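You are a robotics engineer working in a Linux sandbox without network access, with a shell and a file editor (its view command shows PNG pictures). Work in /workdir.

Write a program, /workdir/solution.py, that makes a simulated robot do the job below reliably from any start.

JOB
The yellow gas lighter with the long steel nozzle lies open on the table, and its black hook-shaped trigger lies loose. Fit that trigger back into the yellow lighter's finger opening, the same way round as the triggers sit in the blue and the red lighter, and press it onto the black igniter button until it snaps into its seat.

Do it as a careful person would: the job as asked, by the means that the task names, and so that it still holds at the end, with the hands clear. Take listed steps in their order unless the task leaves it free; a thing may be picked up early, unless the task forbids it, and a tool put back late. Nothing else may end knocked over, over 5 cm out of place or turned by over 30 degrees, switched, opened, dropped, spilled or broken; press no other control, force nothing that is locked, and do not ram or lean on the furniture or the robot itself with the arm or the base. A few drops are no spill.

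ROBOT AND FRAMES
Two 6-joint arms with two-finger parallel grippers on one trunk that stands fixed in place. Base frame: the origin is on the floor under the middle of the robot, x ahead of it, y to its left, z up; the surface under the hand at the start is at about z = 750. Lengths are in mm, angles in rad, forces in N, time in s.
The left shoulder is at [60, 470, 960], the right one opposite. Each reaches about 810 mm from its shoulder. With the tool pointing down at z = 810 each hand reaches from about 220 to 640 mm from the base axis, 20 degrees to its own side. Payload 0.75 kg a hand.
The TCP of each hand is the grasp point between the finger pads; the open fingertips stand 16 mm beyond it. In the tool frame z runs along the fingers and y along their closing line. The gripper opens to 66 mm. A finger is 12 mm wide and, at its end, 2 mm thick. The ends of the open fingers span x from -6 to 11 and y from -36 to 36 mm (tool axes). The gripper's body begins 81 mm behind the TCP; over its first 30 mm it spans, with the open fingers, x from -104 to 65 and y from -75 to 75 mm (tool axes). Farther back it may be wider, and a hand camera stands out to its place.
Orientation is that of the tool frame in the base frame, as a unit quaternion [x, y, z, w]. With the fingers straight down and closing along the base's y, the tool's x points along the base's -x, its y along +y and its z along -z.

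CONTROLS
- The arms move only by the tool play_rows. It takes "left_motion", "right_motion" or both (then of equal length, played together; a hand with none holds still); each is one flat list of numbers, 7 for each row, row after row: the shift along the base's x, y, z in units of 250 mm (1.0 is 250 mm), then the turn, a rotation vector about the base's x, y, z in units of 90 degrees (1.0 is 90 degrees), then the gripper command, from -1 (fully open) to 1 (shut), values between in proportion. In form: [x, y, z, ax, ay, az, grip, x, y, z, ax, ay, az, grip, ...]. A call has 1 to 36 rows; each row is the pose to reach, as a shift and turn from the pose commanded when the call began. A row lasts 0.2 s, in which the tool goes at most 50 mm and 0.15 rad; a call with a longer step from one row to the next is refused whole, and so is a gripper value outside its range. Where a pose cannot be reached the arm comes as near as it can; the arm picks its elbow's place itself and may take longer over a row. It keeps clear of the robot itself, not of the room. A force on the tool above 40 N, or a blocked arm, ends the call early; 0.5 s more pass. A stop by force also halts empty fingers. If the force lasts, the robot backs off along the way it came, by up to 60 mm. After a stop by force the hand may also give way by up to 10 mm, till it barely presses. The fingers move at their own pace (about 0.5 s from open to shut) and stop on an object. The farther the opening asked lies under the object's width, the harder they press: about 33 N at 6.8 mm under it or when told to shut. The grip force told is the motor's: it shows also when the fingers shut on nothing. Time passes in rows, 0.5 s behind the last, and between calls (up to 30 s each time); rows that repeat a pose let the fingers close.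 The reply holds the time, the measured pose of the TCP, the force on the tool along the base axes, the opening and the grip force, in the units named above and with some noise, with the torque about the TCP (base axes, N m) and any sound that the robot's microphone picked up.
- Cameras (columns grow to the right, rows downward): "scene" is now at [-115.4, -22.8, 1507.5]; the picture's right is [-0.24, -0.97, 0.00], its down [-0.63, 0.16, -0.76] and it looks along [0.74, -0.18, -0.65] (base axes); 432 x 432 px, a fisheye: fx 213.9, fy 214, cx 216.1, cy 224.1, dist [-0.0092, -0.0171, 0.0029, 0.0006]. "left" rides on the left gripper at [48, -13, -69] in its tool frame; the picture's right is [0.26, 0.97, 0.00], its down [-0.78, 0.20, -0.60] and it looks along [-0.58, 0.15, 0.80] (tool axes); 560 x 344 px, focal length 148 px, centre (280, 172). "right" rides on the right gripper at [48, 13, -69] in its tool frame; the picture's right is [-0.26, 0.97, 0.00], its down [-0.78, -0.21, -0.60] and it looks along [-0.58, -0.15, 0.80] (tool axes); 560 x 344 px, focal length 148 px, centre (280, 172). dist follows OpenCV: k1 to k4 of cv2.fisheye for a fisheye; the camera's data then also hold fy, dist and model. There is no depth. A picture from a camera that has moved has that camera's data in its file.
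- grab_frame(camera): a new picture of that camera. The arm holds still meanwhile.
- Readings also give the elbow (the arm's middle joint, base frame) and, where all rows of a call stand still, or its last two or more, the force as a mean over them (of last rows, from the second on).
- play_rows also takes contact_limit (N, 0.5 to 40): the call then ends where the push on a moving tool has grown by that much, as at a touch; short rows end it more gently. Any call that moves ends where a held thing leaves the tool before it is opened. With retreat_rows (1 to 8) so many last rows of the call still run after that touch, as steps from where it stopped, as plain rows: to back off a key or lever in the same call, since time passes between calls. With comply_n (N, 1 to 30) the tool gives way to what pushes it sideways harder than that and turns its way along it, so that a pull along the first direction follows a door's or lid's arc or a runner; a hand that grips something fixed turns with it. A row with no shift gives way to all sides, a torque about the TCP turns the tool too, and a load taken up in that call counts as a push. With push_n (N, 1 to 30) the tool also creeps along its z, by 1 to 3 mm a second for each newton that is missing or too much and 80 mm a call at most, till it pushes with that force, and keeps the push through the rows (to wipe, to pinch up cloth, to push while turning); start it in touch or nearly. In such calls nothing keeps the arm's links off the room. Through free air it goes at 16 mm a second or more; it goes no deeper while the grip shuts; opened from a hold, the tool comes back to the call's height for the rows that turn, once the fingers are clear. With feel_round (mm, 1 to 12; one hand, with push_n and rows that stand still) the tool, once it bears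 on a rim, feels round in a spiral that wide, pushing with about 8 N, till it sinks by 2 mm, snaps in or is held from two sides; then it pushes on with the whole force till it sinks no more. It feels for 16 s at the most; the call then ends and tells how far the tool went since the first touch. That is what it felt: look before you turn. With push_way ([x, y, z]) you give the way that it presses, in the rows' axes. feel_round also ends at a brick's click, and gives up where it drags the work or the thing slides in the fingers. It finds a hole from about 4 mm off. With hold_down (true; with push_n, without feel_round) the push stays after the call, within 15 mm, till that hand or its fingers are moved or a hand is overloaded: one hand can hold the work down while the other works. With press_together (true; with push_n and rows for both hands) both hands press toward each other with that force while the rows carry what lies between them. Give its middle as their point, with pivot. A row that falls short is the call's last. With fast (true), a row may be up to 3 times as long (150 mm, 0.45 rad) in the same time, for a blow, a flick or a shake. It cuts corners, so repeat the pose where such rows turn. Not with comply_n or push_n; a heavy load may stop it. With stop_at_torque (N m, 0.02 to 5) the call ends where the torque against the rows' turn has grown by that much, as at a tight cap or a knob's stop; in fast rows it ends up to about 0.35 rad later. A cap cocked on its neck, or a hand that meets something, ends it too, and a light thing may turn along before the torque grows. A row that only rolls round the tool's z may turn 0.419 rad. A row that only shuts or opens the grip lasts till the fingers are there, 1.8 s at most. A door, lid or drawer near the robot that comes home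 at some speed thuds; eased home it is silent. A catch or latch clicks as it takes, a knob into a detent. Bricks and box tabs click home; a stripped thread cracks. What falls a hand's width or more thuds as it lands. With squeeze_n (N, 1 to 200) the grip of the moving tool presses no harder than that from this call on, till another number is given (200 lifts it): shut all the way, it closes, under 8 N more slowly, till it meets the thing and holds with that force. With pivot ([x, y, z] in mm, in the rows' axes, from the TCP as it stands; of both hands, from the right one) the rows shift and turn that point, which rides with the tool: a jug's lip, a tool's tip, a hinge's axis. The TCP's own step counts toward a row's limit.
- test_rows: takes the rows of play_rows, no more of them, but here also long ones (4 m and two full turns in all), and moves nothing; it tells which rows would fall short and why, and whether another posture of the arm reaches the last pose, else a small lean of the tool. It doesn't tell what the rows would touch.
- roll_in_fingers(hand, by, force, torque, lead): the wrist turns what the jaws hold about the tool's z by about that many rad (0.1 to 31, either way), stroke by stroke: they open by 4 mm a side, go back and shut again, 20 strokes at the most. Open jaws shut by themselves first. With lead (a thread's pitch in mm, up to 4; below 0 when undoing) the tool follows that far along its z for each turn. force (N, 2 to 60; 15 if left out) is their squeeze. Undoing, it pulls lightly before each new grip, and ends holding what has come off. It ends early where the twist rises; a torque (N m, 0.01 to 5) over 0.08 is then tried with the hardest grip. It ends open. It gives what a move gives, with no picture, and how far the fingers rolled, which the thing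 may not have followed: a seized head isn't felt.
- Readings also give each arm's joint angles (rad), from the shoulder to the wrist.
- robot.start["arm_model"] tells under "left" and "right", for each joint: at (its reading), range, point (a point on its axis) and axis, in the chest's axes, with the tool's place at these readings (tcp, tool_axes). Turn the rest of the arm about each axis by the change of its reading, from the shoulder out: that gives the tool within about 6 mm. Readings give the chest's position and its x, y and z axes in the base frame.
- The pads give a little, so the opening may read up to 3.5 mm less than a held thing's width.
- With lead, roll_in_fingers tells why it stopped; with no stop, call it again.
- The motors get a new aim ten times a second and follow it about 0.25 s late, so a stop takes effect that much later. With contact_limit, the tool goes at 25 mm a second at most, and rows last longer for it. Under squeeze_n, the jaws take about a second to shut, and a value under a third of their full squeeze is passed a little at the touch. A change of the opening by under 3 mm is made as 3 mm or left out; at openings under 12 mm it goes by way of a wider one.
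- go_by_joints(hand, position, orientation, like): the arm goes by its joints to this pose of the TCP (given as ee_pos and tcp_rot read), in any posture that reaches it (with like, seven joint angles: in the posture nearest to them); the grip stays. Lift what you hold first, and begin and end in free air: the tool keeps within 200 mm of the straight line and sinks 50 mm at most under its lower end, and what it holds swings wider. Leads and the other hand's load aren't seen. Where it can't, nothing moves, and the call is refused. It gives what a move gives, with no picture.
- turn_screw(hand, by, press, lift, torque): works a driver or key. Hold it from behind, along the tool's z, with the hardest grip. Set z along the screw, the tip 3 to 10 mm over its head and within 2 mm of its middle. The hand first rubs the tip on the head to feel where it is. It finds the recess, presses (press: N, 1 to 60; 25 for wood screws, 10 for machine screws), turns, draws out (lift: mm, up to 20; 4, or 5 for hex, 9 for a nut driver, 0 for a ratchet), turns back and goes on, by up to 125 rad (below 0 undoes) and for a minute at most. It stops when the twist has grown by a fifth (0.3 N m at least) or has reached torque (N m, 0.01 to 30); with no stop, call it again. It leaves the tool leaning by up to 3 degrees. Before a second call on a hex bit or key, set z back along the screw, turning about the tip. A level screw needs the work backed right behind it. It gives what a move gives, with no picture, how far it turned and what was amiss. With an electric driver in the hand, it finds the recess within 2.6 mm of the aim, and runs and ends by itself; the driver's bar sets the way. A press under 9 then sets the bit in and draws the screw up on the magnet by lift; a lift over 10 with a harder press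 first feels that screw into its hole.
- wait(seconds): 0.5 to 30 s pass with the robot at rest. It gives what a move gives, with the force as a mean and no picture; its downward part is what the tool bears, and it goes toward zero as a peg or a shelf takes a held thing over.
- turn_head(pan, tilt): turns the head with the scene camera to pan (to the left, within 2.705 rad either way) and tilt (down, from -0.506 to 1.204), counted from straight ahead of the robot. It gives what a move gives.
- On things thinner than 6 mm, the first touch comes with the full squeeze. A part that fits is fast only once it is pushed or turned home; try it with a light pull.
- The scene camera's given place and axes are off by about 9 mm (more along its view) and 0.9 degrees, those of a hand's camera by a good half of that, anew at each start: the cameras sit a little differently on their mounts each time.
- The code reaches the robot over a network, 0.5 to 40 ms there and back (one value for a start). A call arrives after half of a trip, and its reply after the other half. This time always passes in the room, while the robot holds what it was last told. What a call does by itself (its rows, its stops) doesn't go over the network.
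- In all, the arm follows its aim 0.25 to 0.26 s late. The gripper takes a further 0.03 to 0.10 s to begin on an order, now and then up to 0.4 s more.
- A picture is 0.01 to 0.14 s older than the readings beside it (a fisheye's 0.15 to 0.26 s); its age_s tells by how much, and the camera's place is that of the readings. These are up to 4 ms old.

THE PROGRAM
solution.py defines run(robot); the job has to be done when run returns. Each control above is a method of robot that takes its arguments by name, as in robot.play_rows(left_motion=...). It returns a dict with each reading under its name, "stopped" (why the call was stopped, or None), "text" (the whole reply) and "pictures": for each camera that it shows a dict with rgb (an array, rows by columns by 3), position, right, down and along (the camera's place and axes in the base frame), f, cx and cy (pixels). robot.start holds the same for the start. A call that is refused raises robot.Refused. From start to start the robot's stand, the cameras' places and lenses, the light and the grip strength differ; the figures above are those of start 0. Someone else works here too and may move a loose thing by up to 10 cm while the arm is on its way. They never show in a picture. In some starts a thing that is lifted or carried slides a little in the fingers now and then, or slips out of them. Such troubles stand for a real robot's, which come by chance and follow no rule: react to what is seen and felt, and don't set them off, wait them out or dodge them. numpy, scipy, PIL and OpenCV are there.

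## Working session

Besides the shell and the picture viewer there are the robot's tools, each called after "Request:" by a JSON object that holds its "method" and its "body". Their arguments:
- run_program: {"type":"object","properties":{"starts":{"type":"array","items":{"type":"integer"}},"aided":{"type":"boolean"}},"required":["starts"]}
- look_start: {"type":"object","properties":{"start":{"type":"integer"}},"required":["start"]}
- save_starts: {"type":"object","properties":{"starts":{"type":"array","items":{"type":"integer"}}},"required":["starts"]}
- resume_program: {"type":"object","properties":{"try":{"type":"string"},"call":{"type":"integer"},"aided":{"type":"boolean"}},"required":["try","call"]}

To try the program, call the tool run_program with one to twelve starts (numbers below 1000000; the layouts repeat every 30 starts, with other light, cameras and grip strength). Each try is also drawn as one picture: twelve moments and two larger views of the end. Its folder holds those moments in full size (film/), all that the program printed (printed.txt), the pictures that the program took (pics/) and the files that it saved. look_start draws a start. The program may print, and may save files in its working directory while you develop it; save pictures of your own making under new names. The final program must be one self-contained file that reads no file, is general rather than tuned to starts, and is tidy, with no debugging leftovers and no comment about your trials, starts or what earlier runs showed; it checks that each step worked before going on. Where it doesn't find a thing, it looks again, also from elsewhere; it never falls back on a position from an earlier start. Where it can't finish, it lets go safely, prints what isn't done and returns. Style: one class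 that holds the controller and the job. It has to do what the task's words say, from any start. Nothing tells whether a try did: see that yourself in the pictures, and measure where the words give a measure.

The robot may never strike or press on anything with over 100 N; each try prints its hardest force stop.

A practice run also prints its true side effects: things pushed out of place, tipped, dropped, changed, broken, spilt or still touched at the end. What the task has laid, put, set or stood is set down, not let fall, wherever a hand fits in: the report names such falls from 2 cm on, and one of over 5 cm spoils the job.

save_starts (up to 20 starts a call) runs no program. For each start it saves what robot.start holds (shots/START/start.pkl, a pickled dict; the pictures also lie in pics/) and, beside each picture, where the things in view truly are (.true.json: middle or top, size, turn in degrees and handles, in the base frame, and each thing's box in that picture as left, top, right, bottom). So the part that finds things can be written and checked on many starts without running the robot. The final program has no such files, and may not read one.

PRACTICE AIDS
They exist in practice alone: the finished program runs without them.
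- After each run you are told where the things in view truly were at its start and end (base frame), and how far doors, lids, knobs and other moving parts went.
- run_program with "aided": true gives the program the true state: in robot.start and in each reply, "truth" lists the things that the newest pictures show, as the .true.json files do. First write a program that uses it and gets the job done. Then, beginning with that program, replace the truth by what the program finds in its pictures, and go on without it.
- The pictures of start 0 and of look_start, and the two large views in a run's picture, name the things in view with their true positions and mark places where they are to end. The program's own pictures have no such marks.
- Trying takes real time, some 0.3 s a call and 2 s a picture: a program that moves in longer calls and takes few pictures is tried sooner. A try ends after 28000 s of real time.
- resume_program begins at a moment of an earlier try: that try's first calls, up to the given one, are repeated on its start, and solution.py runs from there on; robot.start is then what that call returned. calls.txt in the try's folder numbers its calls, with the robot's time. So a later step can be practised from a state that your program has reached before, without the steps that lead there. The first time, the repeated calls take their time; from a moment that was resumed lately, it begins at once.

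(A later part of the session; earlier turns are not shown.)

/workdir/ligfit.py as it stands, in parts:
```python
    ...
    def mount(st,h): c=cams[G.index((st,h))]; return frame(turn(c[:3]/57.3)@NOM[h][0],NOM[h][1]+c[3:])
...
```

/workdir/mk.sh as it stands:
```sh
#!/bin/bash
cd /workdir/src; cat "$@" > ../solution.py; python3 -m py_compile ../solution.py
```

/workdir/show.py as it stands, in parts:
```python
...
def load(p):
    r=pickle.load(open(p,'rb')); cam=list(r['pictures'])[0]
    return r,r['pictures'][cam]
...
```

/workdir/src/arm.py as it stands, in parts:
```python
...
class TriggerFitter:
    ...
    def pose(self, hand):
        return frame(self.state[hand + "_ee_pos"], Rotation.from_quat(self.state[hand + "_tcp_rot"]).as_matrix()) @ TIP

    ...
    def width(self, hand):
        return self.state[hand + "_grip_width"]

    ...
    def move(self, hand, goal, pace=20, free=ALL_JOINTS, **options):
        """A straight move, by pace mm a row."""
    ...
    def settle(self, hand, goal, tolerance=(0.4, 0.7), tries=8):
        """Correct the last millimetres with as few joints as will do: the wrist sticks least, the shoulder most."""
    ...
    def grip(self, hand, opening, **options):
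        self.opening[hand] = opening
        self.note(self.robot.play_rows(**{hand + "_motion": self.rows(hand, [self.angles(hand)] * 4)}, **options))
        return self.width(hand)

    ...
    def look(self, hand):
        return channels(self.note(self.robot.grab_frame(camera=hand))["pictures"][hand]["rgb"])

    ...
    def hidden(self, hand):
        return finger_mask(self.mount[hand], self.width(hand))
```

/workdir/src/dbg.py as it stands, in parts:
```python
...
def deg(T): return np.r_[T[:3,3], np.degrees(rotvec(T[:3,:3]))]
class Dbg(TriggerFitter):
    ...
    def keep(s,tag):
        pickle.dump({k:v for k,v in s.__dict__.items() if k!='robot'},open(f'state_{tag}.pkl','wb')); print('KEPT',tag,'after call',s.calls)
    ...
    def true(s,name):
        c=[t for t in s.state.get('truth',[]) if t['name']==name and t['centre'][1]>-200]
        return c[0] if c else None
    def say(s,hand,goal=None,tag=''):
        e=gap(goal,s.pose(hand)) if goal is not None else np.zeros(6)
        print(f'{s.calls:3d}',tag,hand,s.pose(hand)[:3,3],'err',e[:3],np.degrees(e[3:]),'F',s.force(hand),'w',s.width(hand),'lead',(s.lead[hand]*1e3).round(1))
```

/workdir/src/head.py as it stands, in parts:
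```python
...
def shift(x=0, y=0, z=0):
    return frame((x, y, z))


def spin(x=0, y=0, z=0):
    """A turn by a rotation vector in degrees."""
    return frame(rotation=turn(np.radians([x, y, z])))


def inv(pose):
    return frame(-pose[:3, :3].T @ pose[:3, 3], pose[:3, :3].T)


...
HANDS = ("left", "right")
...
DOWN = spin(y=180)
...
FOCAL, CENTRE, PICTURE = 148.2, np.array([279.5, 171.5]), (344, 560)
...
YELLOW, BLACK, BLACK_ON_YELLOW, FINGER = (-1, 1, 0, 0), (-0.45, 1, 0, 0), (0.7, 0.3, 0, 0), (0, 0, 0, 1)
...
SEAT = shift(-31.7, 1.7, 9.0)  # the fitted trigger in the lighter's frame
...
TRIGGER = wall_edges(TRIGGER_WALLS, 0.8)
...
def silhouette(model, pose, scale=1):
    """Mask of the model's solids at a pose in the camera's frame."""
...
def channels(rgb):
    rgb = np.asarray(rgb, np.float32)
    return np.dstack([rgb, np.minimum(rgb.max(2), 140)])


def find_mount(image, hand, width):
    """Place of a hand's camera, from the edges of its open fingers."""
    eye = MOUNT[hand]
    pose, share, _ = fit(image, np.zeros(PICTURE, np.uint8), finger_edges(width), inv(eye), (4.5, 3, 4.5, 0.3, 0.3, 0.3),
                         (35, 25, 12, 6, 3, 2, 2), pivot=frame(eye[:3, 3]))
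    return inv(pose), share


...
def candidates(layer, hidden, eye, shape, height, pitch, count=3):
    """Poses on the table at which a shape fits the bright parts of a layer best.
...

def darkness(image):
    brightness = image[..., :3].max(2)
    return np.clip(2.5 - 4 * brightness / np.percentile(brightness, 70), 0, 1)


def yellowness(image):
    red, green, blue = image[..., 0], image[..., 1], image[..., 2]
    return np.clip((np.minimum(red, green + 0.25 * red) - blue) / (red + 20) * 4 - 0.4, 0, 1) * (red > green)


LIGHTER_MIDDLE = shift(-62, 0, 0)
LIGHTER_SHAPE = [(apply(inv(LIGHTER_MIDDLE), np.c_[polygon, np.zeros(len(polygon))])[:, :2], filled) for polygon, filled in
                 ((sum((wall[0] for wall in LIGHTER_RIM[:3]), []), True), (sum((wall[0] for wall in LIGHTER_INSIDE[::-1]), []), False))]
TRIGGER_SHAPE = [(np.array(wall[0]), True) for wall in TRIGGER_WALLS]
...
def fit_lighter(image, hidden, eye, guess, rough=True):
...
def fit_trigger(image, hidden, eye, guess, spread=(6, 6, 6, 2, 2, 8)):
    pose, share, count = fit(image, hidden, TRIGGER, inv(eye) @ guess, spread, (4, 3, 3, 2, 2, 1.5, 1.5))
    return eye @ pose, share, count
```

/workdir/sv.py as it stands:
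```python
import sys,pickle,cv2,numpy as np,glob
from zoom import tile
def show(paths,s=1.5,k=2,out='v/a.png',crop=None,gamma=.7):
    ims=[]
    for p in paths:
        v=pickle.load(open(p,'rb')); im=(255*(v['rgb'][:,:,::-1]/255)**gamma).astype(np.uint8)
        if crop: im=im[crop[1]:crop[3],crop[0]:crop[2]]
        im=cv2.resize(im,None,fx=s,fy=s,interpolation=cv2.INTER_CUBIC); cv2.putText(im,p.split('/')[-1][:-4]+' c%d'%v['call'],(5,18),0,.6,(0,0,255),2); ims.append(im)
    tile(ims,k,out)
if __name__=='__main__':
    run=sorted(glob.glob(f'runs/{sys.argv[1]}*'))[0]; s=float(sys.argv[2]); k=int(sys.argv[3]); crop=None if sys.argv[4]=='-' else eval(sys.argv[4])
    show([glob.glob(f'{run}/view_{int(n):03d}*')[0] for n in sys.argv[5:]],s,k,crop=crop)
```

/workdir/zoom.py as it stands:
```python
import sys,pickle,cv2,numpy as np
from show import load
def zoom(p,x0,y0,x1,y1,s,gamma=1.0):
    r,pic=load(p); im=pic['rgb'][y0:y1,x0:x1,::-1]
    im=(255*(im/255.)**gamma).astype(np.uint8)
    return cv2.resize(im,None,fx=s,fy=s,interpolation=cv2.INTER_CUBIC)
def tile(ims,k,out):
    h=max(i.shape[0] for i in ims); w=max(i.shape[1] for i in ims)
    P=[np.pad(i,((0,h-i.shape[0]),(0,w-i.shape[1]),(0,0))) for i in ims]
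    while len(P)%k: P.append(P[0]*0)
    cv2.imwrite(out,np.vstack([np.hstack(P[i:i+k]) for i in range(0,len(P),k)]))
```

```bash
cd /workdir/src && cat > xc.py <<'E'

GRASP = shift(12.5, -11.5, -1.0) @ DOWN
HOLD = shift(-112, -4.5, 3.5) @ spin(y=-30) @ DOWN
class X(Dbg):
    def see_trigger(s,h,spread=(6,6,6,2,2,8),coarse=False):
        im=s.look(h); eye=s.eye(h); hid=s.hidden(h)
        G=[g@shift(z=4) for g in candidates(darkness(im),hid,eye,TRIGGER_SHAPE,5,1.0)] if coarse else [s.T]
        T,sh,n=max((fit_trigger(im,hid,eye,g,spread) for g in G),key=lambda r:r[1])
        print('   trigger',deg(T),'%.2f/%d'%(sh,n),'in hand',deg(inv(GRASP)@inv(inv(s.pose(h))@T)),s.true('lighter trigger'))
        s.T=T; return T
    def see_lighter(s,h,coarse=False,im=None):
        if im is None: im=s.look(h)
        eye=s.eye(h); hid=s.hidden(h)
        if getattr(s,'G',None) is not None and h=='left':
            hid=hid|cv2.dilate(silhouette(TRIGGER,inv(s.mount[h])@s.G),np.ones((5,5)))
        G=[g@inv(LIGHTER_MIDDLE) for g in candidates(yellowness(im),hid,eye,LIGHTER_SHAPE,7,3)] if coarse else [s.L[h]]
        T,sh,n=max((fit_lighter(im,hid,eye,g) for g in G),key=lambda r:r[1]*r[2])
        t=s.true('gas lighter'); print('   lighter',h,deg(T),'%.2f/%d'%(sh,n),t and (t['centre'],t['yaw'],t['tilt']))
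        s.L[h]=T; return T
    def see_both(s,h='left'):
        im=s.look(h); eye=s.eye(h)
        T,sh,n=fit_trigger(im,s.hidden(h),eye,s.pose(h)@s.G,(1.5,1.5,1.5,3,3,3)); s.G=inv(s.pose(h))@T
        L=s.see_lighter(h,im=im); t=s.true('lighter trigger'); b=s.true('yellow lighter igniter button'); l=s.true('gas lighter')
        tr=(np.array(t['centre'])-l['centre'],t['yaw'],t['tilt']) if t and l else None
        print('   seat err',deg(inv(L@SEAT)@T),'%.2f/%d'%(sh,n),'grasp',deg(inv(GRASP)@inv(s.G)),'true',tr,'btn',b and b['now'])
        return L
    def to_seat(s,off,h='left'): return s.L[h]@SEAT@off@inv(s.G)
E
cat > x2.py <<'E'
def run(robot):
    c=X(robot); c.L={}; c.G=None
    for h in HANDS: c.mount[h],sh=find_mount(channels(robot.start['pictures'][h]['rgb']),h,c.width(h))
    c.move('right',shift(300,-250,920)@DOWN)
    h='left'
    c.move(h,shift(350,60,880)@DOWN)
    c.see_lighter(h,True); c.see_trigger(h,coarse=True)
    c.opening[h]=22
    c.move(h,shift(z=40)@c.T@GRASP); c.see_trigger(h,coarse=True)
    for up in (20,10,4,0):
        g=shift(z=up)@c.T@GRASP; c.move(h,g,5) if up>10 else None; ok=c.settle(h,g,(.7,1)); c.say(h,g,f'up{up} {ok}'); c.see_trigger(h)
    print('width',c.grip(h,0)); c.say(h); c.see_trigger(h)
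    c.G=inv(c.pose(h))@c.T
    c.move(h,shift(z=28)@c.pose(h),5); c.say(h); c.T=c.pose(h)@c.G; c.see_trigger(h,(1.5,1.5,1.5,3,3,3)); c.G=inv(c.pose(h))@c.T
    c.move(h,c.to_seat(shift(4,0,25))); c.see_both()
    c.keep('hover')
    h='right'; c.L[h]=c.L['left']
    c.move(h,shift(-40,-100,110)@c.L[h]@HOLD)
    c.move(h,shift(-25,0,50)@c.L[h]@HOLD); c.see_lighter(h)
    for up in (25,12,0):
        g=c.L[h]@shift(z=up)@HOLD; ok=c.settle(h,g,(1,1.5)); c.say(h,g,f'up{up} {ok}'); c.see_lighter(h)
    print('width',c.grip(h,0,squeeze_n=25)); c.say(h); c.see_lighter(h); c.see_both()
    c.keep('held')
E
../mk.sh head.py arm.py dbg.py xc.py x2.py
```

```text
(no output)
```

Request:
{"method": "run_program", "body": {"starts": [0], "aided": true}}

```text
start 0: the program ran to its end; ended at 71 s after 67 calls; force stops 0; side effects: lighter trigger is still touched; picture: runs/008_start0/film.png
truly, at the start (base frame, mm): yellow lighter igniter button middle [277.0, 111.0, 759.0], slid to -0.0 (shut 0.0, open 4.0); lighter trigger middle [385.0, 13.0, 754.0], turned -90.0 degrees; ignition wire middle [305.0, 108.0, 761.0]; gas lighter middle [331.0, 105.0, 757.0], turned 0.0 degrees; gas hose middle [298.0, 105.0, 756.0]; yellow lighter gas lever middle [266.0, 101.0, 761.0], slid to -0.0 (shut 0.0, open 4.0); tape roll middle [572.0, 345.0, 763.0], turned -70.0 degrees; lighter cover middle [548.0, 184.0, 755.0], turned 58.0 degrees; small screwdriver middle [575.0, -7.0, 758.0], turned 51.0 degrees; tweezers middle [505.0, 476.0, 754.0], turned -8.0 degrees; lighter cover middle [525.0, -243.0, 764.0], turned 3.0 degrees; lighter trigger middle [548.0, -239.0, 759.0], turned -90.0 degrees; gas lighter middle [581.0, -240.0, 757.0], turned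 3.0 degrees; pliers middle [498.0, 562.0, 758.0], turned -22.0 degrees; tape tile middle [635.0, 425.0, 751.0], turned -82.0 degrees; lighter collar middle [640.0, -16.0, 759.0], turned -174.0 degrees
truly, at the end (base frame, mm): yellow lighter igniter button middle [277.0, 111.0, 759.0], slid to -0.0 (shut 0.0, open 4.0); lighter trigger middle [304.0, 102.0, 809.0], turned -102.0 degrees; ignition wire middle [305.0, 108.0, 761.0]; gas hose middle [298.0, 105.0, 756.0]; gas lighter middle [331.0, 105.0, 757.0], turned 0.0 degrees; yellow lighter gas lever middle [266.0, 101.0, 761.0], slid to -0.0 (shut 0.0, open 4.0); yellow lighter flame lever middle [257.0, 88.0, 759.0], turned to 0.0 degrees (shut -14.0, open 14.0); lighter cover middle [548.0, 184.0, 755.0], turned 58.0 degrees; small screwdriver middle [575.0, -7.0, 758.0], turned 51.0 degrees; lace mat middle [600.0, 100.0, 750.0], its own corners [[476.0, 273.0, 750.0], [476.0, -73.0, 750.0], [724.0, -74.0, 750.0], [724.0, 273.0, 750.0]], 100% lying open; tape roll middle [572.0, 345.0, 763.0], turned -70.0 degrees; lighter cover middle [525.0, -243.0, 764.0], turned 3.0 degrees; lighter trigger middle [548.0, -239.0, 759.0], turned -90.0 degrees; gas lighter middle [581.0, -240.0, 757.0], turned 3.0 degrees; tweezers middle [505.0, 476.0, 754.0], turned -8.0 degrees; tweezer arm middle [500.0, 481.0, 754.0], turned to -0.0 degrees (shut 0.0, open 4.0)
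truly, parts that move: yellow lighter igniter button slides from 0 (shut) to 4 (open) mm: -0 at the start, -0 to -0 on the way, -0 at the end; yellow lighter gas lever slides from 0 (shut) to 4 (open) mm: -0 at the start, -0 to -0 on the way, -0 at the end; yellow lighter flame lever turns from -14 (shut) to 14 (open) degrees: 0 at the start, 0 to 0 on the way, 0 at the end; tweezer arm turns from 0 (shut) to 4 (open) degrees: -0 at the start, -0 to -0 on the way, -0 at the end
, 8.0], 'yaw': -90.0, 'tilt': 0, 'foot_top_z': [750.0, 758.0]}
width 1.9
 29  left [389.66   8.17 756.34] err [0. 0. 0.] [0. 0. 0.] F [-5.2  6.2  0.1] w 1.9 lead [ 0.8  6.8  1.1  0.4 -1.4 -0.6]
   trigger [382.53  22.77 751.95  -1.48  -0.37 -13.47] 0.97/125 in hand [ 2.12 -1.15 -4.98  1.68  2.36 -0.87] {'name': 'lighter trigger', 'centre': [379.0, 18.0, 754.0], 'size': [28.0, 45.0, 8.0], 'yaw': -114.0, 'tilt': 1, 'foot_top_z': [750.0, 758.0]}
 31  left [389.07   8.53 779.46] err [0. 0. 0.] [0. 0. 0.] F [-1.2  1.9 -7.5] w 1.9 lead [  1.2 -19.   -1.4  -3.6   1.8   6. ]
   trigger [381.83  23.04 775.56  -1.28  -1.   -13.77] 0.99/128 in hand [ 1.94 -0.94 -4.44  1.88  3.3  -0.95] {'name': 'lighter trigger', 'centre': [378.0, 18.0, 777.0], 'size': [28.0, 45.0, 8.0], 'yaw': -114.0, 'tilt': 1, 'foot_top_z': [773.0, 782.0]}
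   lighter left [333.52 110.04 750.94   1.36   1.97  -0.53] 0.99/118 ([331.0, 105.0, 757.0], 0.0, 0)
   seat err [ 3.9  -2.72 43.68 -2.61 -5.6  -0.79] 0.96/120 grasp [ 1.91 -1.03 -3.63  0.57  4.51 -0.83] true (array([-27.,  -3.,  49.]), -102.0, 1) btn -0.0
KEPT hover after call 34
   lighter right [336.13  95.91 748.78   1.91   1.89  -1.44] 0.55/194 ([331.0, 105.0, 757.0], 0.0, 0)
 45 up25 False right [199.61  73.29 814.37] err [-25.42 -19.92  33.53] [-1.37 -0.7   0.77] F [ -0.5 -13.9   5.5] w 65.9 lead [-1.8 19.  -4.   1.2 -1.8 -2. ]
   lighter right [340.98  96.44 747.08   1.16  -0.42  -2.38] 0.44/155 ([331.0, 105.0, 757.0], 0.0, 0)
 54 up12 False right [199.91  73.92 814.27] err [-28.86 -22.36  52.55] [-0.48  1.59  1.73] F [ -0.6 -10.1   4.2] w 65.9 lead [-1.8 19.  -4.  -1.2  0.5  4. ]
   lighter right [339.72  96.6  747.86   2.28  -0.75  -2.5 ] 0.43/153 ([331.0, 105.0, 757.0], 0.0, 0)
 63 up0 False right [200.01  74.22 813.67] err [-27.58 -22.66  63.86] [-1.57  1.93  1.76] F [ 0.4 -7.   4.6] w 65.9 lead [-1.8 19.  -4.  -1.2 -1.8  2. ]
   lighter right [338.75  96.52 748.11   3.68  -1.    -1.82] 0.45/158 ([331.0, 105.0, 757.0], 0.0, 0)
width 0.0
 65  right [200.58  73.99 813.06] err [0. 0. 0.] [0. 0. 0.] F [ -0.1 -15.2   2.1] w 0.0 lead [-1.8 19.  -4.  -1.2 -1.8  2. ]
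   lighter right [338.75  96.52 748.11   3.68  -1.    -1.82] 0.00/0 ([331.0, 105.0, 757.0], 0.0, 0)
   lighter left [333.33 110.39 749.88   1.73   1.78  -0.45] 0.99/122 ([331.0, 105.0, 757.0], 0.0, 0)
   seat err [ 3.33 -2.93 47.4  -4.81 -5.32 -1.  ] 0.90/114 grasp [ 1.94 -1.25 -3.94 -1.02  4.07 -0.84] true (array([-27.,  -3.,  52.]), -102.0, 2) btn -0.0
KEPT held after call 67
```

```bash
cd /workdir; cut -c1-210 runs/008_start0/printed.txt | head -24; rm -f v/a.png; python3 sv.py 008 1.3 2 - 1 2 3 5 6 7 8 10 11 14
```

```text
   lighter left [331.47 108.23 760.35   0.38  -1.51  -1.6 ] 0.82/223 ([331.0, 105.0, 757.0], 0.0, 0)
   trigger [622.16  -3.52 753.67   2.01   2.07  74.41] 0.49/82 in hand [  22.36  299.69 -105.25    0.74   -2.42   74.39] {'name': 'lighter trigger', 'centre': [385.0, 13.0, 754.0], 'size': [28.0, 45.0, 8.0], 'y
   trigger [378.51  20.6  753.81   0.94   1.94  10.87] 0.95/162 in hand [-155.91   37.89 -107.19    8.94   -2.68  -62.43] {'name': 'lighter trigger', 'centre': [385.0, 13.0, 754.0], 'size': [28.0, 45.0, 8.0], '
 14 up20 True left [392.85  11.95 772.13] err [-0.06  0.27 -0.05] [-0.49  0.08  0.04] F [-3.9  5.   0.1] w 22.4 lead [ 0.4  7.1 -1.5 -1.2  0.7 -0.4]
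   trigger [381.44  21.29 752.09  -0.32   2.37  -3.82] 0.14/24 in hand [  1.32   2.8  -21.45  -0.49  -0.31 -14.74] {'name': 'lighter trigger', 'centre': [385.0, 13.0, 754.0], 'size': [28.0, 45.0, 8.0], 'yaw': -
 18 up10 True left [392.53   9.11 760.7 ] err [-0.57  0.13  0.04] [-1.54 -0.71 -0.04] F [0.2 0.  1.9] w 22.4 lead [ 1.4  7.5  1.5 -3.6 -3.   5.8]
   trigger [380.93  22.3  754.93  -0.72   2.42 -11.17] 0.10/18 in hand [-1.19  0.71 -7.16  1.18 -0.97 -7.24] {'name': 'lighter trigger', 'centre': [385.0, 13.0, 754.0], 'size': [28.0, 45.0, 8.0], 'yaw': -90.0, 
 24 up4 True left [390.97   8.82 757.91] err [0.06 0.24 0.3 ] [-1.61 -0.42  0.19] F [ 1.2 -3.5 -0.1] w 22.4 lead [ 0.7  7.2  4.   1.2  0.5 -4. ]
   trigger [380.23  22.26 757.59  -1.47   2.02 -12.63] 0.11/20 in hand [-0.9   0.73 -1.44  0.82 -0.29 -1.59] {'name': 'lighter trigger', 'centre': [385.0, 13.0, 754.0], 'size': [28.0, 45.0, 8.0], 'yaw': -90.0, 
 27 up0 True left [389.47   8.11 756.34] err [-0.41 -0.17 -0.19] [-1.26  0.3  -0.11] F [ 1.2 -2.4  0.7] w 22.4 lead [ 0.8  6.8  1.1  0.4 -1.4 -0.6]
   trigger [380.54  22.06 756.95  -3.22   3.05 -12.65] 0.12/20 in hand [ 0.69 -0.12 -0.22 -0.56 -0.81  0.11] {'name': 'lighter trigger', 'centre': [385.0, 13.0, 754.0], 'size': [28.0, 45.0, 8.0], 'yaw': -90.0, 
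width 1.9
 29  left [389.66   8.17 756.34] err [0. 0. 0.] [0. 0. 0.] F [-5.2  6.2  0.1] w 1.9 lead [ 0.8  6.8  1.1  0.4 -1.4 -0.6]
   trigger [382.53  22.77 751.95  -1.48  -0.37 -13.47] 0.97/125 in hand [ 2.12 -1.15 -4.98  1.68  2.36 -0.87] {'name': 'lighter trigger', 'centre': [379.0, 18.0, 754.0], 'size': [28.0, 45.0, 8.0], 'yaw': -114.0
 31  left [389.07   8.53 779.46] err [0. 0. 0.] [0. 0. 0.] F [-1.2  1.9 -7.5] w 1.9 lead [  1.2 -19.   -1.4  -3.6   1.8   6. ]
   trigger [381.83  23.04 775.56  -1.28  -1.   -13.77] 0.99/128 in hand [ 1.94 -0.94 -4.44  1.88  3.3  -0.95] {'name': 'lighter trigger', 'centre': [378.0, 18.0, 777.0], 'size': [28.0, 45.0, 8.0], 'yaw': -114.0
   lighter left [333.52 110.04 750.94   1.36   1.97  -0.53] 0.99/118 ([331.0, 105.0, 757.0], 0.0, 0)
   seat err [ 3.9  -2.72 43.68 -2.61 -5.6  -0.79] 0.96/120 grasp [ 1.91 -1.03 -3.63  0.57  4.51 -0.83] true (array([-27.,  -3.,  49.]), -102.0, 1) btn -0.0
KEPT hover after call 34
   lighter right [336.13  95.91 748.78   1.91   1.89  -1.44] 0.55/194 ([331.0, 105.0, 757.0], 0.0, 0)
 45 up25 False right [199.61  73.29 814.37] err [-25.42 -19.92  33.53] [-1.37 -0.7   0.77] F [ -0.5 -13.9   5.5] w 65.9 lead [-1.8 19.  -4.   1.2 -1.8 -2. ]
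   lighter right [340.98  96.44 747.08   1.16  -0.42  -2.38] 0.44/155 ([331.0, 105.0, 757.0], 0.0, 0)
 54 up12 False right [199.91  73.92 814.27] err [-28.86 -22.36  52.55] [-0.48  1.59  1.73] F [ -0.6 -10.1   4.2] w 65.9 lead [-1.8 19.  -4.  -1.2  0.5  4. ]
   lighter right [339.72  96.6  747.86   2.28  -0.75  -2.5 ] 0.43/153 ([331.0, 105.0, 757.0], 0.0, 0)
```

View /workdir/v/a.png

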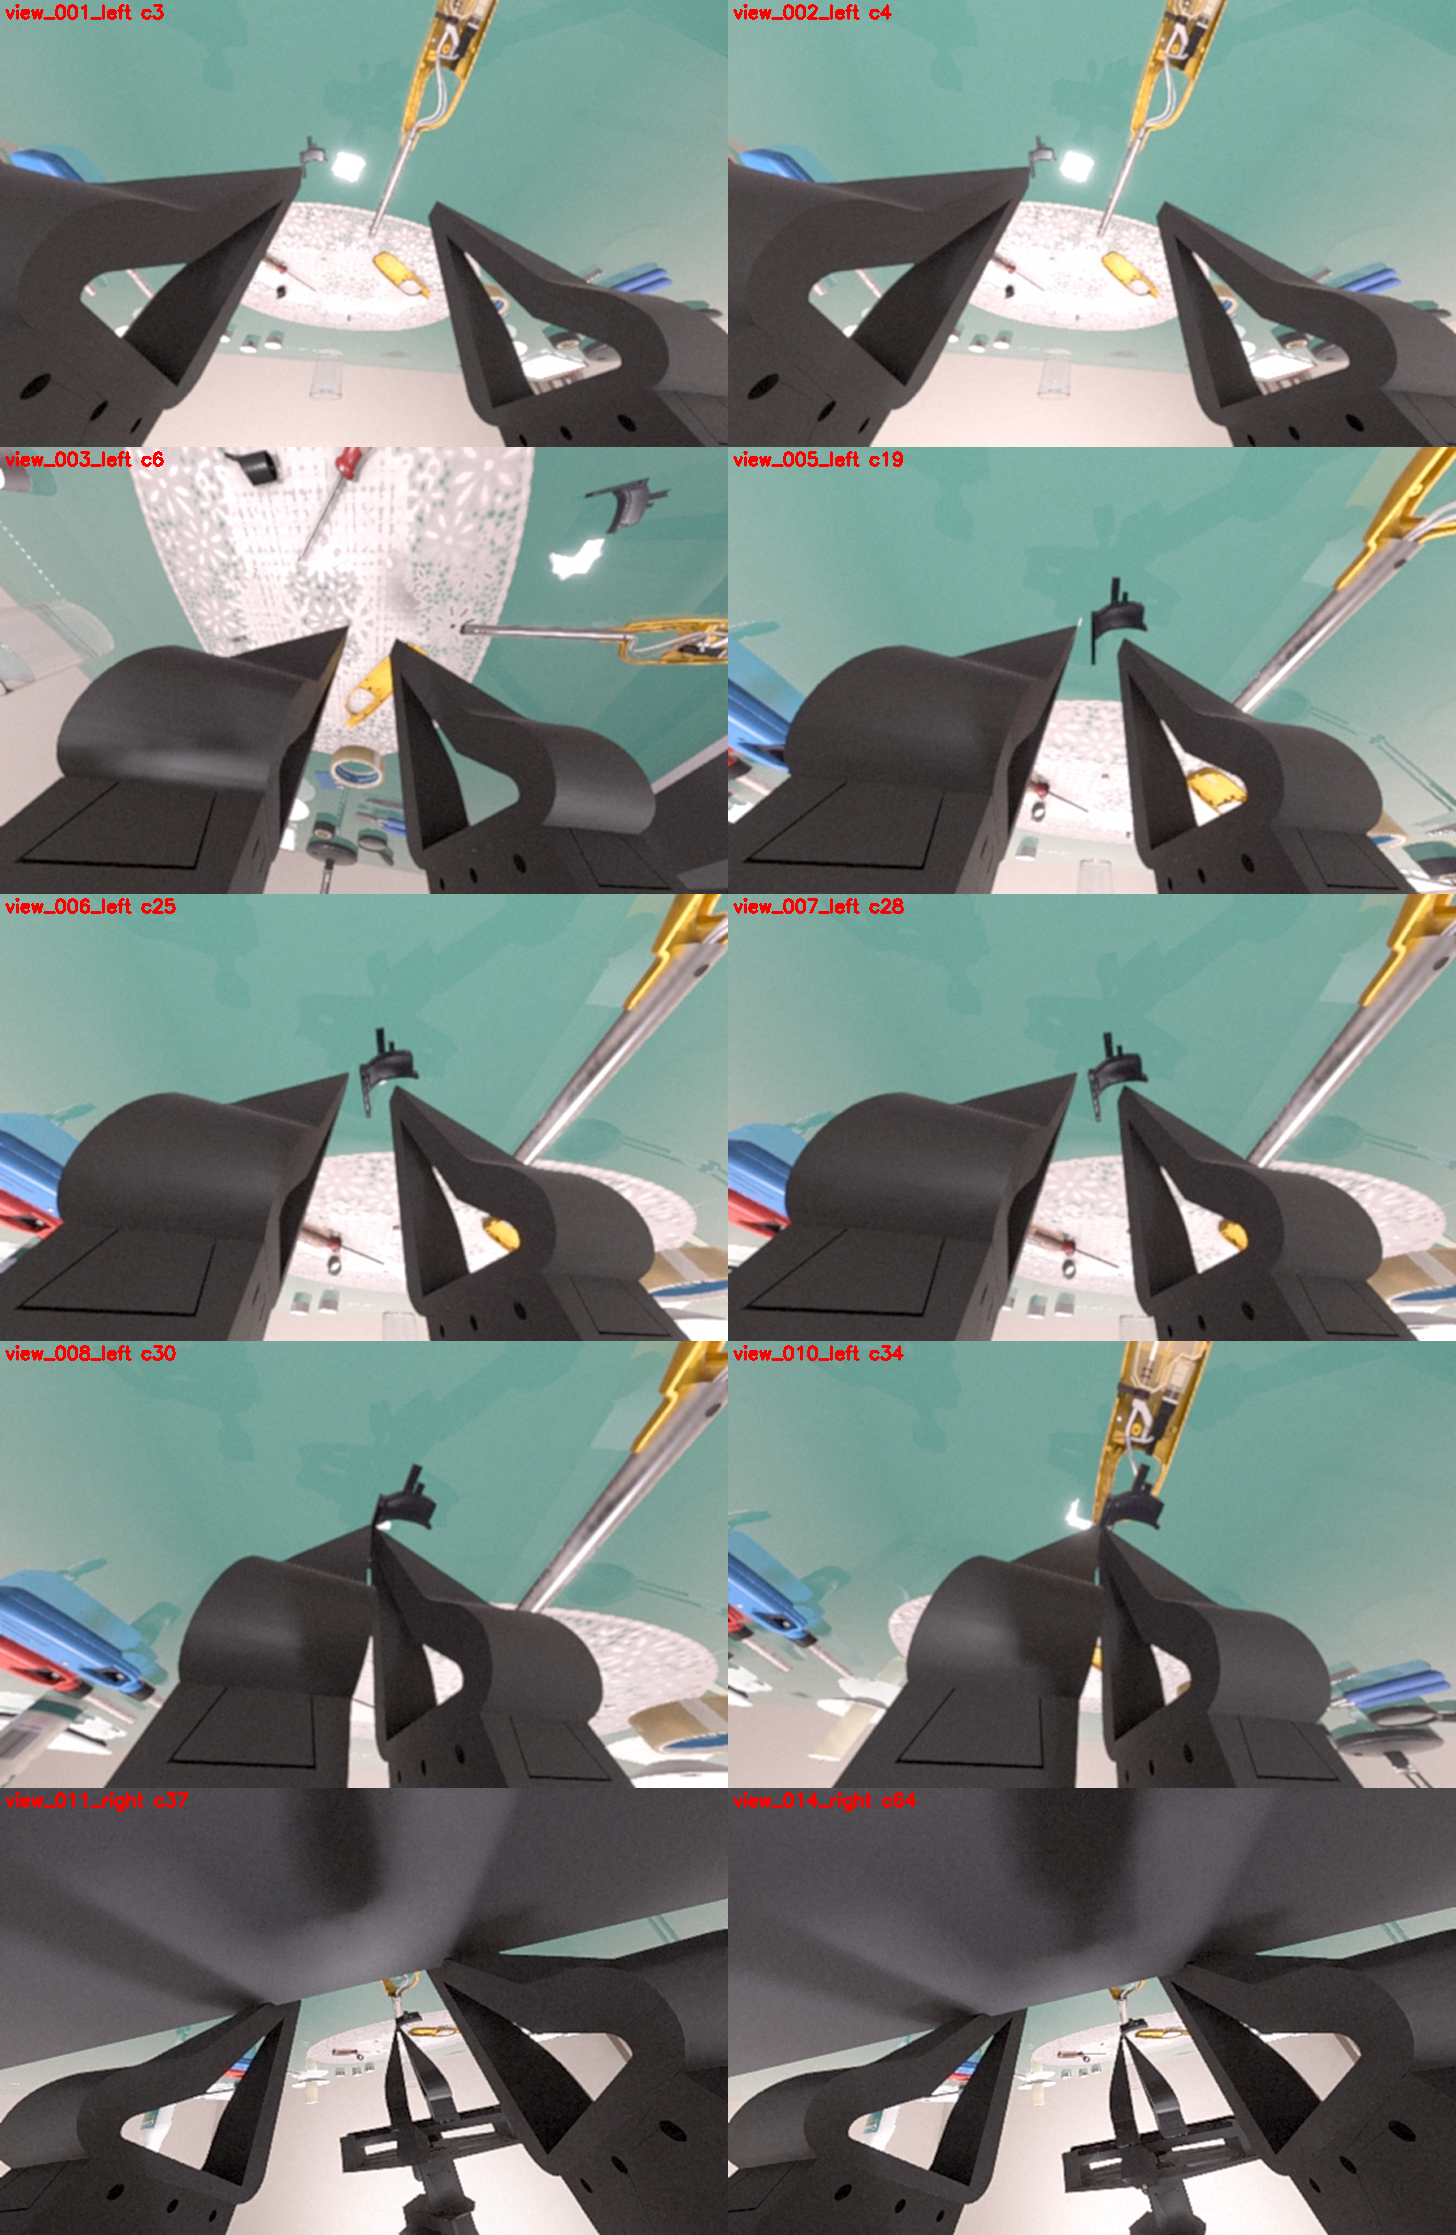

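```bash
cd /workdir/src && python3 - <<'E'
s=open('head.py').read()
a=s.index('def darkness'); b=s.index('def yellowness')
s=s[:a]+'''def darkness(image):
    level = image @ np.float32(BLACK) + 0.5 * np.ptp(image[..., :3], axis=2)
    return np.clip(2.0 - 2.5 * level / np.percentile(level, 75), 0, 1)


'''+s[b:]
open('head.py','w').write(s)
s=open('xc.py').read()
s=s.replace("G=[g@shift(z=4) for g in candidates(darkness(im),hid,eye,TRIGGER_SHAPE,5,1.0)] if coarse else [s.T]","G=[g@shift(z=4) for g in candidates(darkness(im),hid,eye,TRIGGER_SHAPE,5,1.0)]+([] if coarse else [s.T])")
s=s.replace("s.true('lighter trigger'))\n","t and (t['centre'],t['yaw'],t['tilt']))\n").replace("        print('   trigger'","        t=s.true('lighter trigger'); print('   trigger'")
s=s.replace("key=lambda r:r[1])\n","key=lambda r:r[1])\n        T,sh,n=fit_trigger(im,hid,eye,T if not coarse else T,spread)\n")
open('xc.py','w').write(s)
E
cat > x2.py <<'E'
def run(robot):
    c=X(robot); c.L={}; c.G=None
    for h in HANDS: c.mount[h],sh=find_mount(channels(robot.start['pictures'][h]['rgb']),h,c.width(h))
    c.move('right',shift(300,-250,920)@DOWN)
    h='left'
    c.move(h,shift(390,60,900)@DOWN)
    im=c.look(h); c.see_lighter(h,True,im); c.see_trigger(h,coarse=True)
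    c.opening[h]=22
    c.move(h,shift(z=40)@c.T@GRASP); c.see_trigger(h,coarse=True)
    for up in (20,10,4,0):
        g=c.T@shift(z=up)@GRASP; c.move(h,g,5) if up>10 else None; ok=c.settle(h,g,(.7,1)); c.say(h,g,f'up{up} {ok}'); c.see_trigger(h)
    print('width',c.grip(h,0)); c.say(h); c.see_trigger(h)
    c.G=inv(c.pose(h))@c.T
    c.move(h,shift(z=28)@c.pose(h),5); c.say(h); c.T=c.pose(h)@c.G; c.see_trigger(h,(1.5,1.5,1.5,3,3,3)); c.G=inv(c.pose(h))@c.T
    c.move(h,c.to_seat(shift(4,0,20))); c.see_both()
    for up in (18,12,12):
        g=c.to_seat(shift(2,0,up)); ok=c.settle(h,g); c.say(h,g,f'up{up} {ok}'); c.see_both()
    c.keep('hover')
    for up in (8,5,3,1,0,-1):
        g=c.to_seat(shift(0,0,up)); ok=c.settle(h,g,tries=4); c.say(h,g,f'up{up} {ok}'); c.see_both()
    c.keep('down')
E
../mk.sh head.py arm.py dbg.py xc.py x2.py; cd ..; python3 - <<'E'
import pickle,glob
from solution import *
# plate edge: planes through the camera and the edge line
v=pickle.load(open('runs/008_start0/view_011_right.pkl','rb')); eye=v['pose']@v['mount']
for u in ((0,(2075-1788)/1.3),(560,(1910-1788)/1.3),(380/1.3,(1978-1788)/1.3)):
    d=eye[:3,:3]@np.r_[(np.array(u)-CENTRE)/FOCAL,1]; print(eye[:3,3],d,[(z,(eye[:3,3]+d*(z-eye[2,3])/d[2])[:2].round()) for z in (760,800,820,835)])
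d=pickle.load(open('shots/1/start.pkl','rb')); p=d['pictures']['scene']; im=p['rgb']
R=np.array([p['right'],p['down'],p['along']]).T
for z in (760,800,820,835):
    for x in range(100,260):
        c=(np.array([x,0,z])-p['position'])@R
        u=cv2.fisheye.projectPoints(c.reshape(1,1,3),np.zeros(3),np.zeros(3),np.array([[p['f'],0,p['cx']],[0,p['fy'],p['cy']],[0,0,1]]),p['dist'])[0][0,0]
        px=im[int(u[1]),int(u[0])].astype(int)
        if px[1]-px[0]>15: print(z,x);break
E
```

```text
[116.53  83.46 877.19] [ 0.58 -2.04 -0.4 ] [(760, array([ 286., -513.])), (800, array([ 228., -309.])), (820, array([ 199., -208.])), (835, array([ 178., -131.]))]
[116.53  83.46 877.19] [ 1.12  1.79 -0.64] [(760, array([323., 413.])), (800, array([252., 300.])), (820, array([217., 244.])), (835, array([191., 202.]))]
[116.53  83.46 877.19] [ 0.84 -0.03 -0.57] [(760, array([288.,  77.])), (800, array([229.,  79.])), (820, array([200.,  80.])), (835, array([178.,  81.]))]
```

Request:
{"method": "run_program", "body": {"starts": [0], "aided": true}}

```text
start 0: the program ran to its end; ended at 89 s after 92 calls; force stops 0; side effects: lighter trigger is still touched; picture: runs/009_start0/film.png
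truly, at the start (base frame, mm): yellow lighter igniter button middle [277.0, 111.0, 759.0], slid to -0.0 (shut 0.0, open 4.0); lighter trigger middle [385.0, 13.0, 754.0], turned -90.0 degrees; ignition wire middle [305.0, 108.0, 761.0]; gas lighter middle [331.0, 105.0, 757.0], turned 0.0 degrees; gas hose middle [298.0, 105.0, 756.0]; yellow lighter gas lever middle [266.0, 101.0, 761.0], slid to -0.0 (shut 0.0, open 4.0); tape roll middle [572.0, 345.0, 763.0], turned -70.0 degrees; lighter cover middle [548.0, 184.0, 755.0], turned 58.0 degrees; small screwdriver middle [575.0, -7.0, 758.0], turned 51.0 degrees; tweezers middle [505.0, 476.0, 754.0], turned -8.0 degrees; lighter cover middle [525.0, -243.0, 764.0], turned 3.0 degrees; lighter trigger middle [548.0, -239.0, 759.0], turned -90.0 degrees; gas lighter middle [581.0, -240.0, 757.0], turned 3.0 degrees; pliers middle [498.0, 562.0, 758.0], turned -22.0 degrees; tape tile middle [635.0, 425.0, 751.0], turned -82.0 degrees; lighter collar middle [640.0, -16.0, 759.0], turned -174.0 degrees
truly, at the end (base frame, mm): yellow lighter igniter button middle [277.0, 111.0, 759.0], slid to -0.0 (shut 0.0, open 4.0); lighter trigger middle [555.0, 202.0, 760.0], turned -45.0 degrees; lighter cover middle [526.0, 189.0, 761.0], turned 55.0 degrees; lace mat middle [600.0, 100.0, 750.0], its own corners [[476.0, 273.0, 750.0], [476.0, -73.0, 750.0], [724.0, -74.0, 750.0], [724.0, 273.0, 750.0]], 100% lying open; tape roll middle [572.0, 345.0, 763.0], turned -70.0 degrees; spare slide catch middle [710.0, 124.0, 753.0], turned 16.0 degrees; tape tile middle [635.0, 425.0, 751.0], turned -82.0 degrees; small screwdriver middle [575.0, -7.0, 758.0], turned 51.0 degrees; tweezers middle [505.0, 476.0, 754.0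], turned -8.0 degrees; lighter cover middle [525.0, -243.0, 764.0], turned 3.0 degrees; ignition wire middle [305.0, 108.0, 761.0]; gas hose middle [298.0, 105.0, 756.0]; lighter cover middle [535.0, -317.0, 764.0], turned -4.0 degrees; gas lighter middle [581.0, -240.0, 757.0], turned 3.0 degrees; gas lighter middle [331.0, 105.0, 757.0], turned 0.0 degrees; lighter trigger middle [548.0, -239.0, 759.0], turned -90.0 degrees
truly, parts that move: yellow lighter igniter button slides from 0 (shut) to 4 (open) mm: -0 at the start, -0 to -0 on the way, -0 at the end; yellow lighter gas lever slides from 0 (shut) to 4 (open) mm: -0 at the start, -0 to -0 on the way, -0 at the end
 0.36 -0.41 -0.18] F [-13.    6.2   1. ] w 1.9 lead [ 0.5  6.2 -0.8  3.  -3.1  2. ]
   lighter left [582.16 227.37 748.66  -3.48   2.36  50.36] 0.61/52 None
   seat err [ 0.11  0.43 11.27 -0.4  -1.77 -0.43] 0.71/90 grasp [-0.23 -0.6   1.63 -2.05  0.6  -1.23] true None btn -0.0
KEPT hover after call 62
 66 up8 False left [576.32 208.12 761.38] err [-1.92  0.92 -3.14] [-0.62 -0.76  0.09] F [15.9 -8.7 -0.9] w 1.9 lead [ 0.1  7.6 -9.6  1.4  5.4  3.2]
   lighter left [582.1  227.42 748.11  -3.82   2.53  50.47] 0.51/39 None
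   seat err [-0.41  2.17  5.16  1.54 -0.48  0.12] 0.54/69 grasp [-0.17 -0.78  1.24  0.25  0.81 -1.01] true None btn -0.0
 71 up5 False left [579.14 206.21 764.69] err [ 0.84 -0.76  3.18] [ 0.93  0.43 -0.19] F [-24.1  10.3   1.8] w 1.9 lead [ 0.7  6.1 -1.2 -3.   0.5  4.4]
   lighter left [583.75 229.85 750.79  -2.46   1.68  50.63] 0.57/48 None
   seat err [-2.58 -1.07  6.39  1.   -1.01 -0.23] 0.58/74 grasp [ 0.   -0.9   1.72  1.13  2.68 -0.93] true None btn -0.0
 76 up3 False left [579.33 208.98 760.21] err [-0.59  0.27 -0.95] [-0.07  0.56 -0.05] F [12.8 -7.   1.2] w 1.9 lead [ 0.2  7.8  1.2  1.2 -0.5 -1.2]
   lighter left [578.06 227.89 750.08  -3.12   2.78  53.59] 0.07/7 None
   seat err [ 4.5  -1.59  3.61  1.79 -1.11 -3.32] 0.60/76 grasp [-0.25 -0.48  2.62  2.34  3.   -1.24] true None btn -0.0
 81 up1 False left [573.38 206.82 758.11] err [-1.84 -0.19  0.16] [-0.34  0.88 -0.27] F [-7.8  2.4 -4.8] w 1.9 lead [-0.3 -6.3 -4.   0.4  0.5 -0.7]
   lighter left [576.2  230.48 754.08  -3.04   3.34  57.  ] 0.19/16 ([331.0, 105.0, 757.0], 0.0, 0)
   seat err [-1.83  0.73 -3.87 -1.41  1.67 -3.33] 0.77/98 grasp [-0.23 -0.71  1.83  0.56  1.77 -0.95] true (array([225.,  96.,   6.]), -46.0, 11) btn -0.0
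 86 up0 False left [576.22 209.68 762.12] err [1.36 0.34 0.31] [-1.21 -0.47 -0.19] F [18.  -7.9 -4.4] w 1.9 lead [-0.5 -5.1  4.  -0.4 -0.9 -2. ]
   lighter left [576.75 229.55 752.45  -3.13   3.34  55.16] 0.14/14 None
   seat err [ 1.56 -0.7   0.96 -2.44  2.03  1.66] 0.87/111 grasp [-0.07 -0.89  0.83 -0.81  0.39 -0.88] true None btn -0.0
 91 up-1 False left [572.8  208.35 755.34] err [-1.99  0.09 -4.89] [-0.55 -0.35  0.24] F [ 3.8 -0.8  1.8] w 1.9 lead [-0.7  7.8  1.2 -3.6 -0.5  2. ]
   lighter left [578.51 230.   744.47  -3.44   3.34  53.22] 0.08/6 ([331.0, 105.0, 757.0], 0.0, 0)
   seat err [-2.92  1.37  2.17 -0.91  1.62  2.53] 0.73/93 grasp [-0.12 -0.75  0.96 -1.26 -1.18 -0.51] true (array([224.,  96.,   3.]), -45.0, 8) btn -0.0
KEPT down after call 92
```

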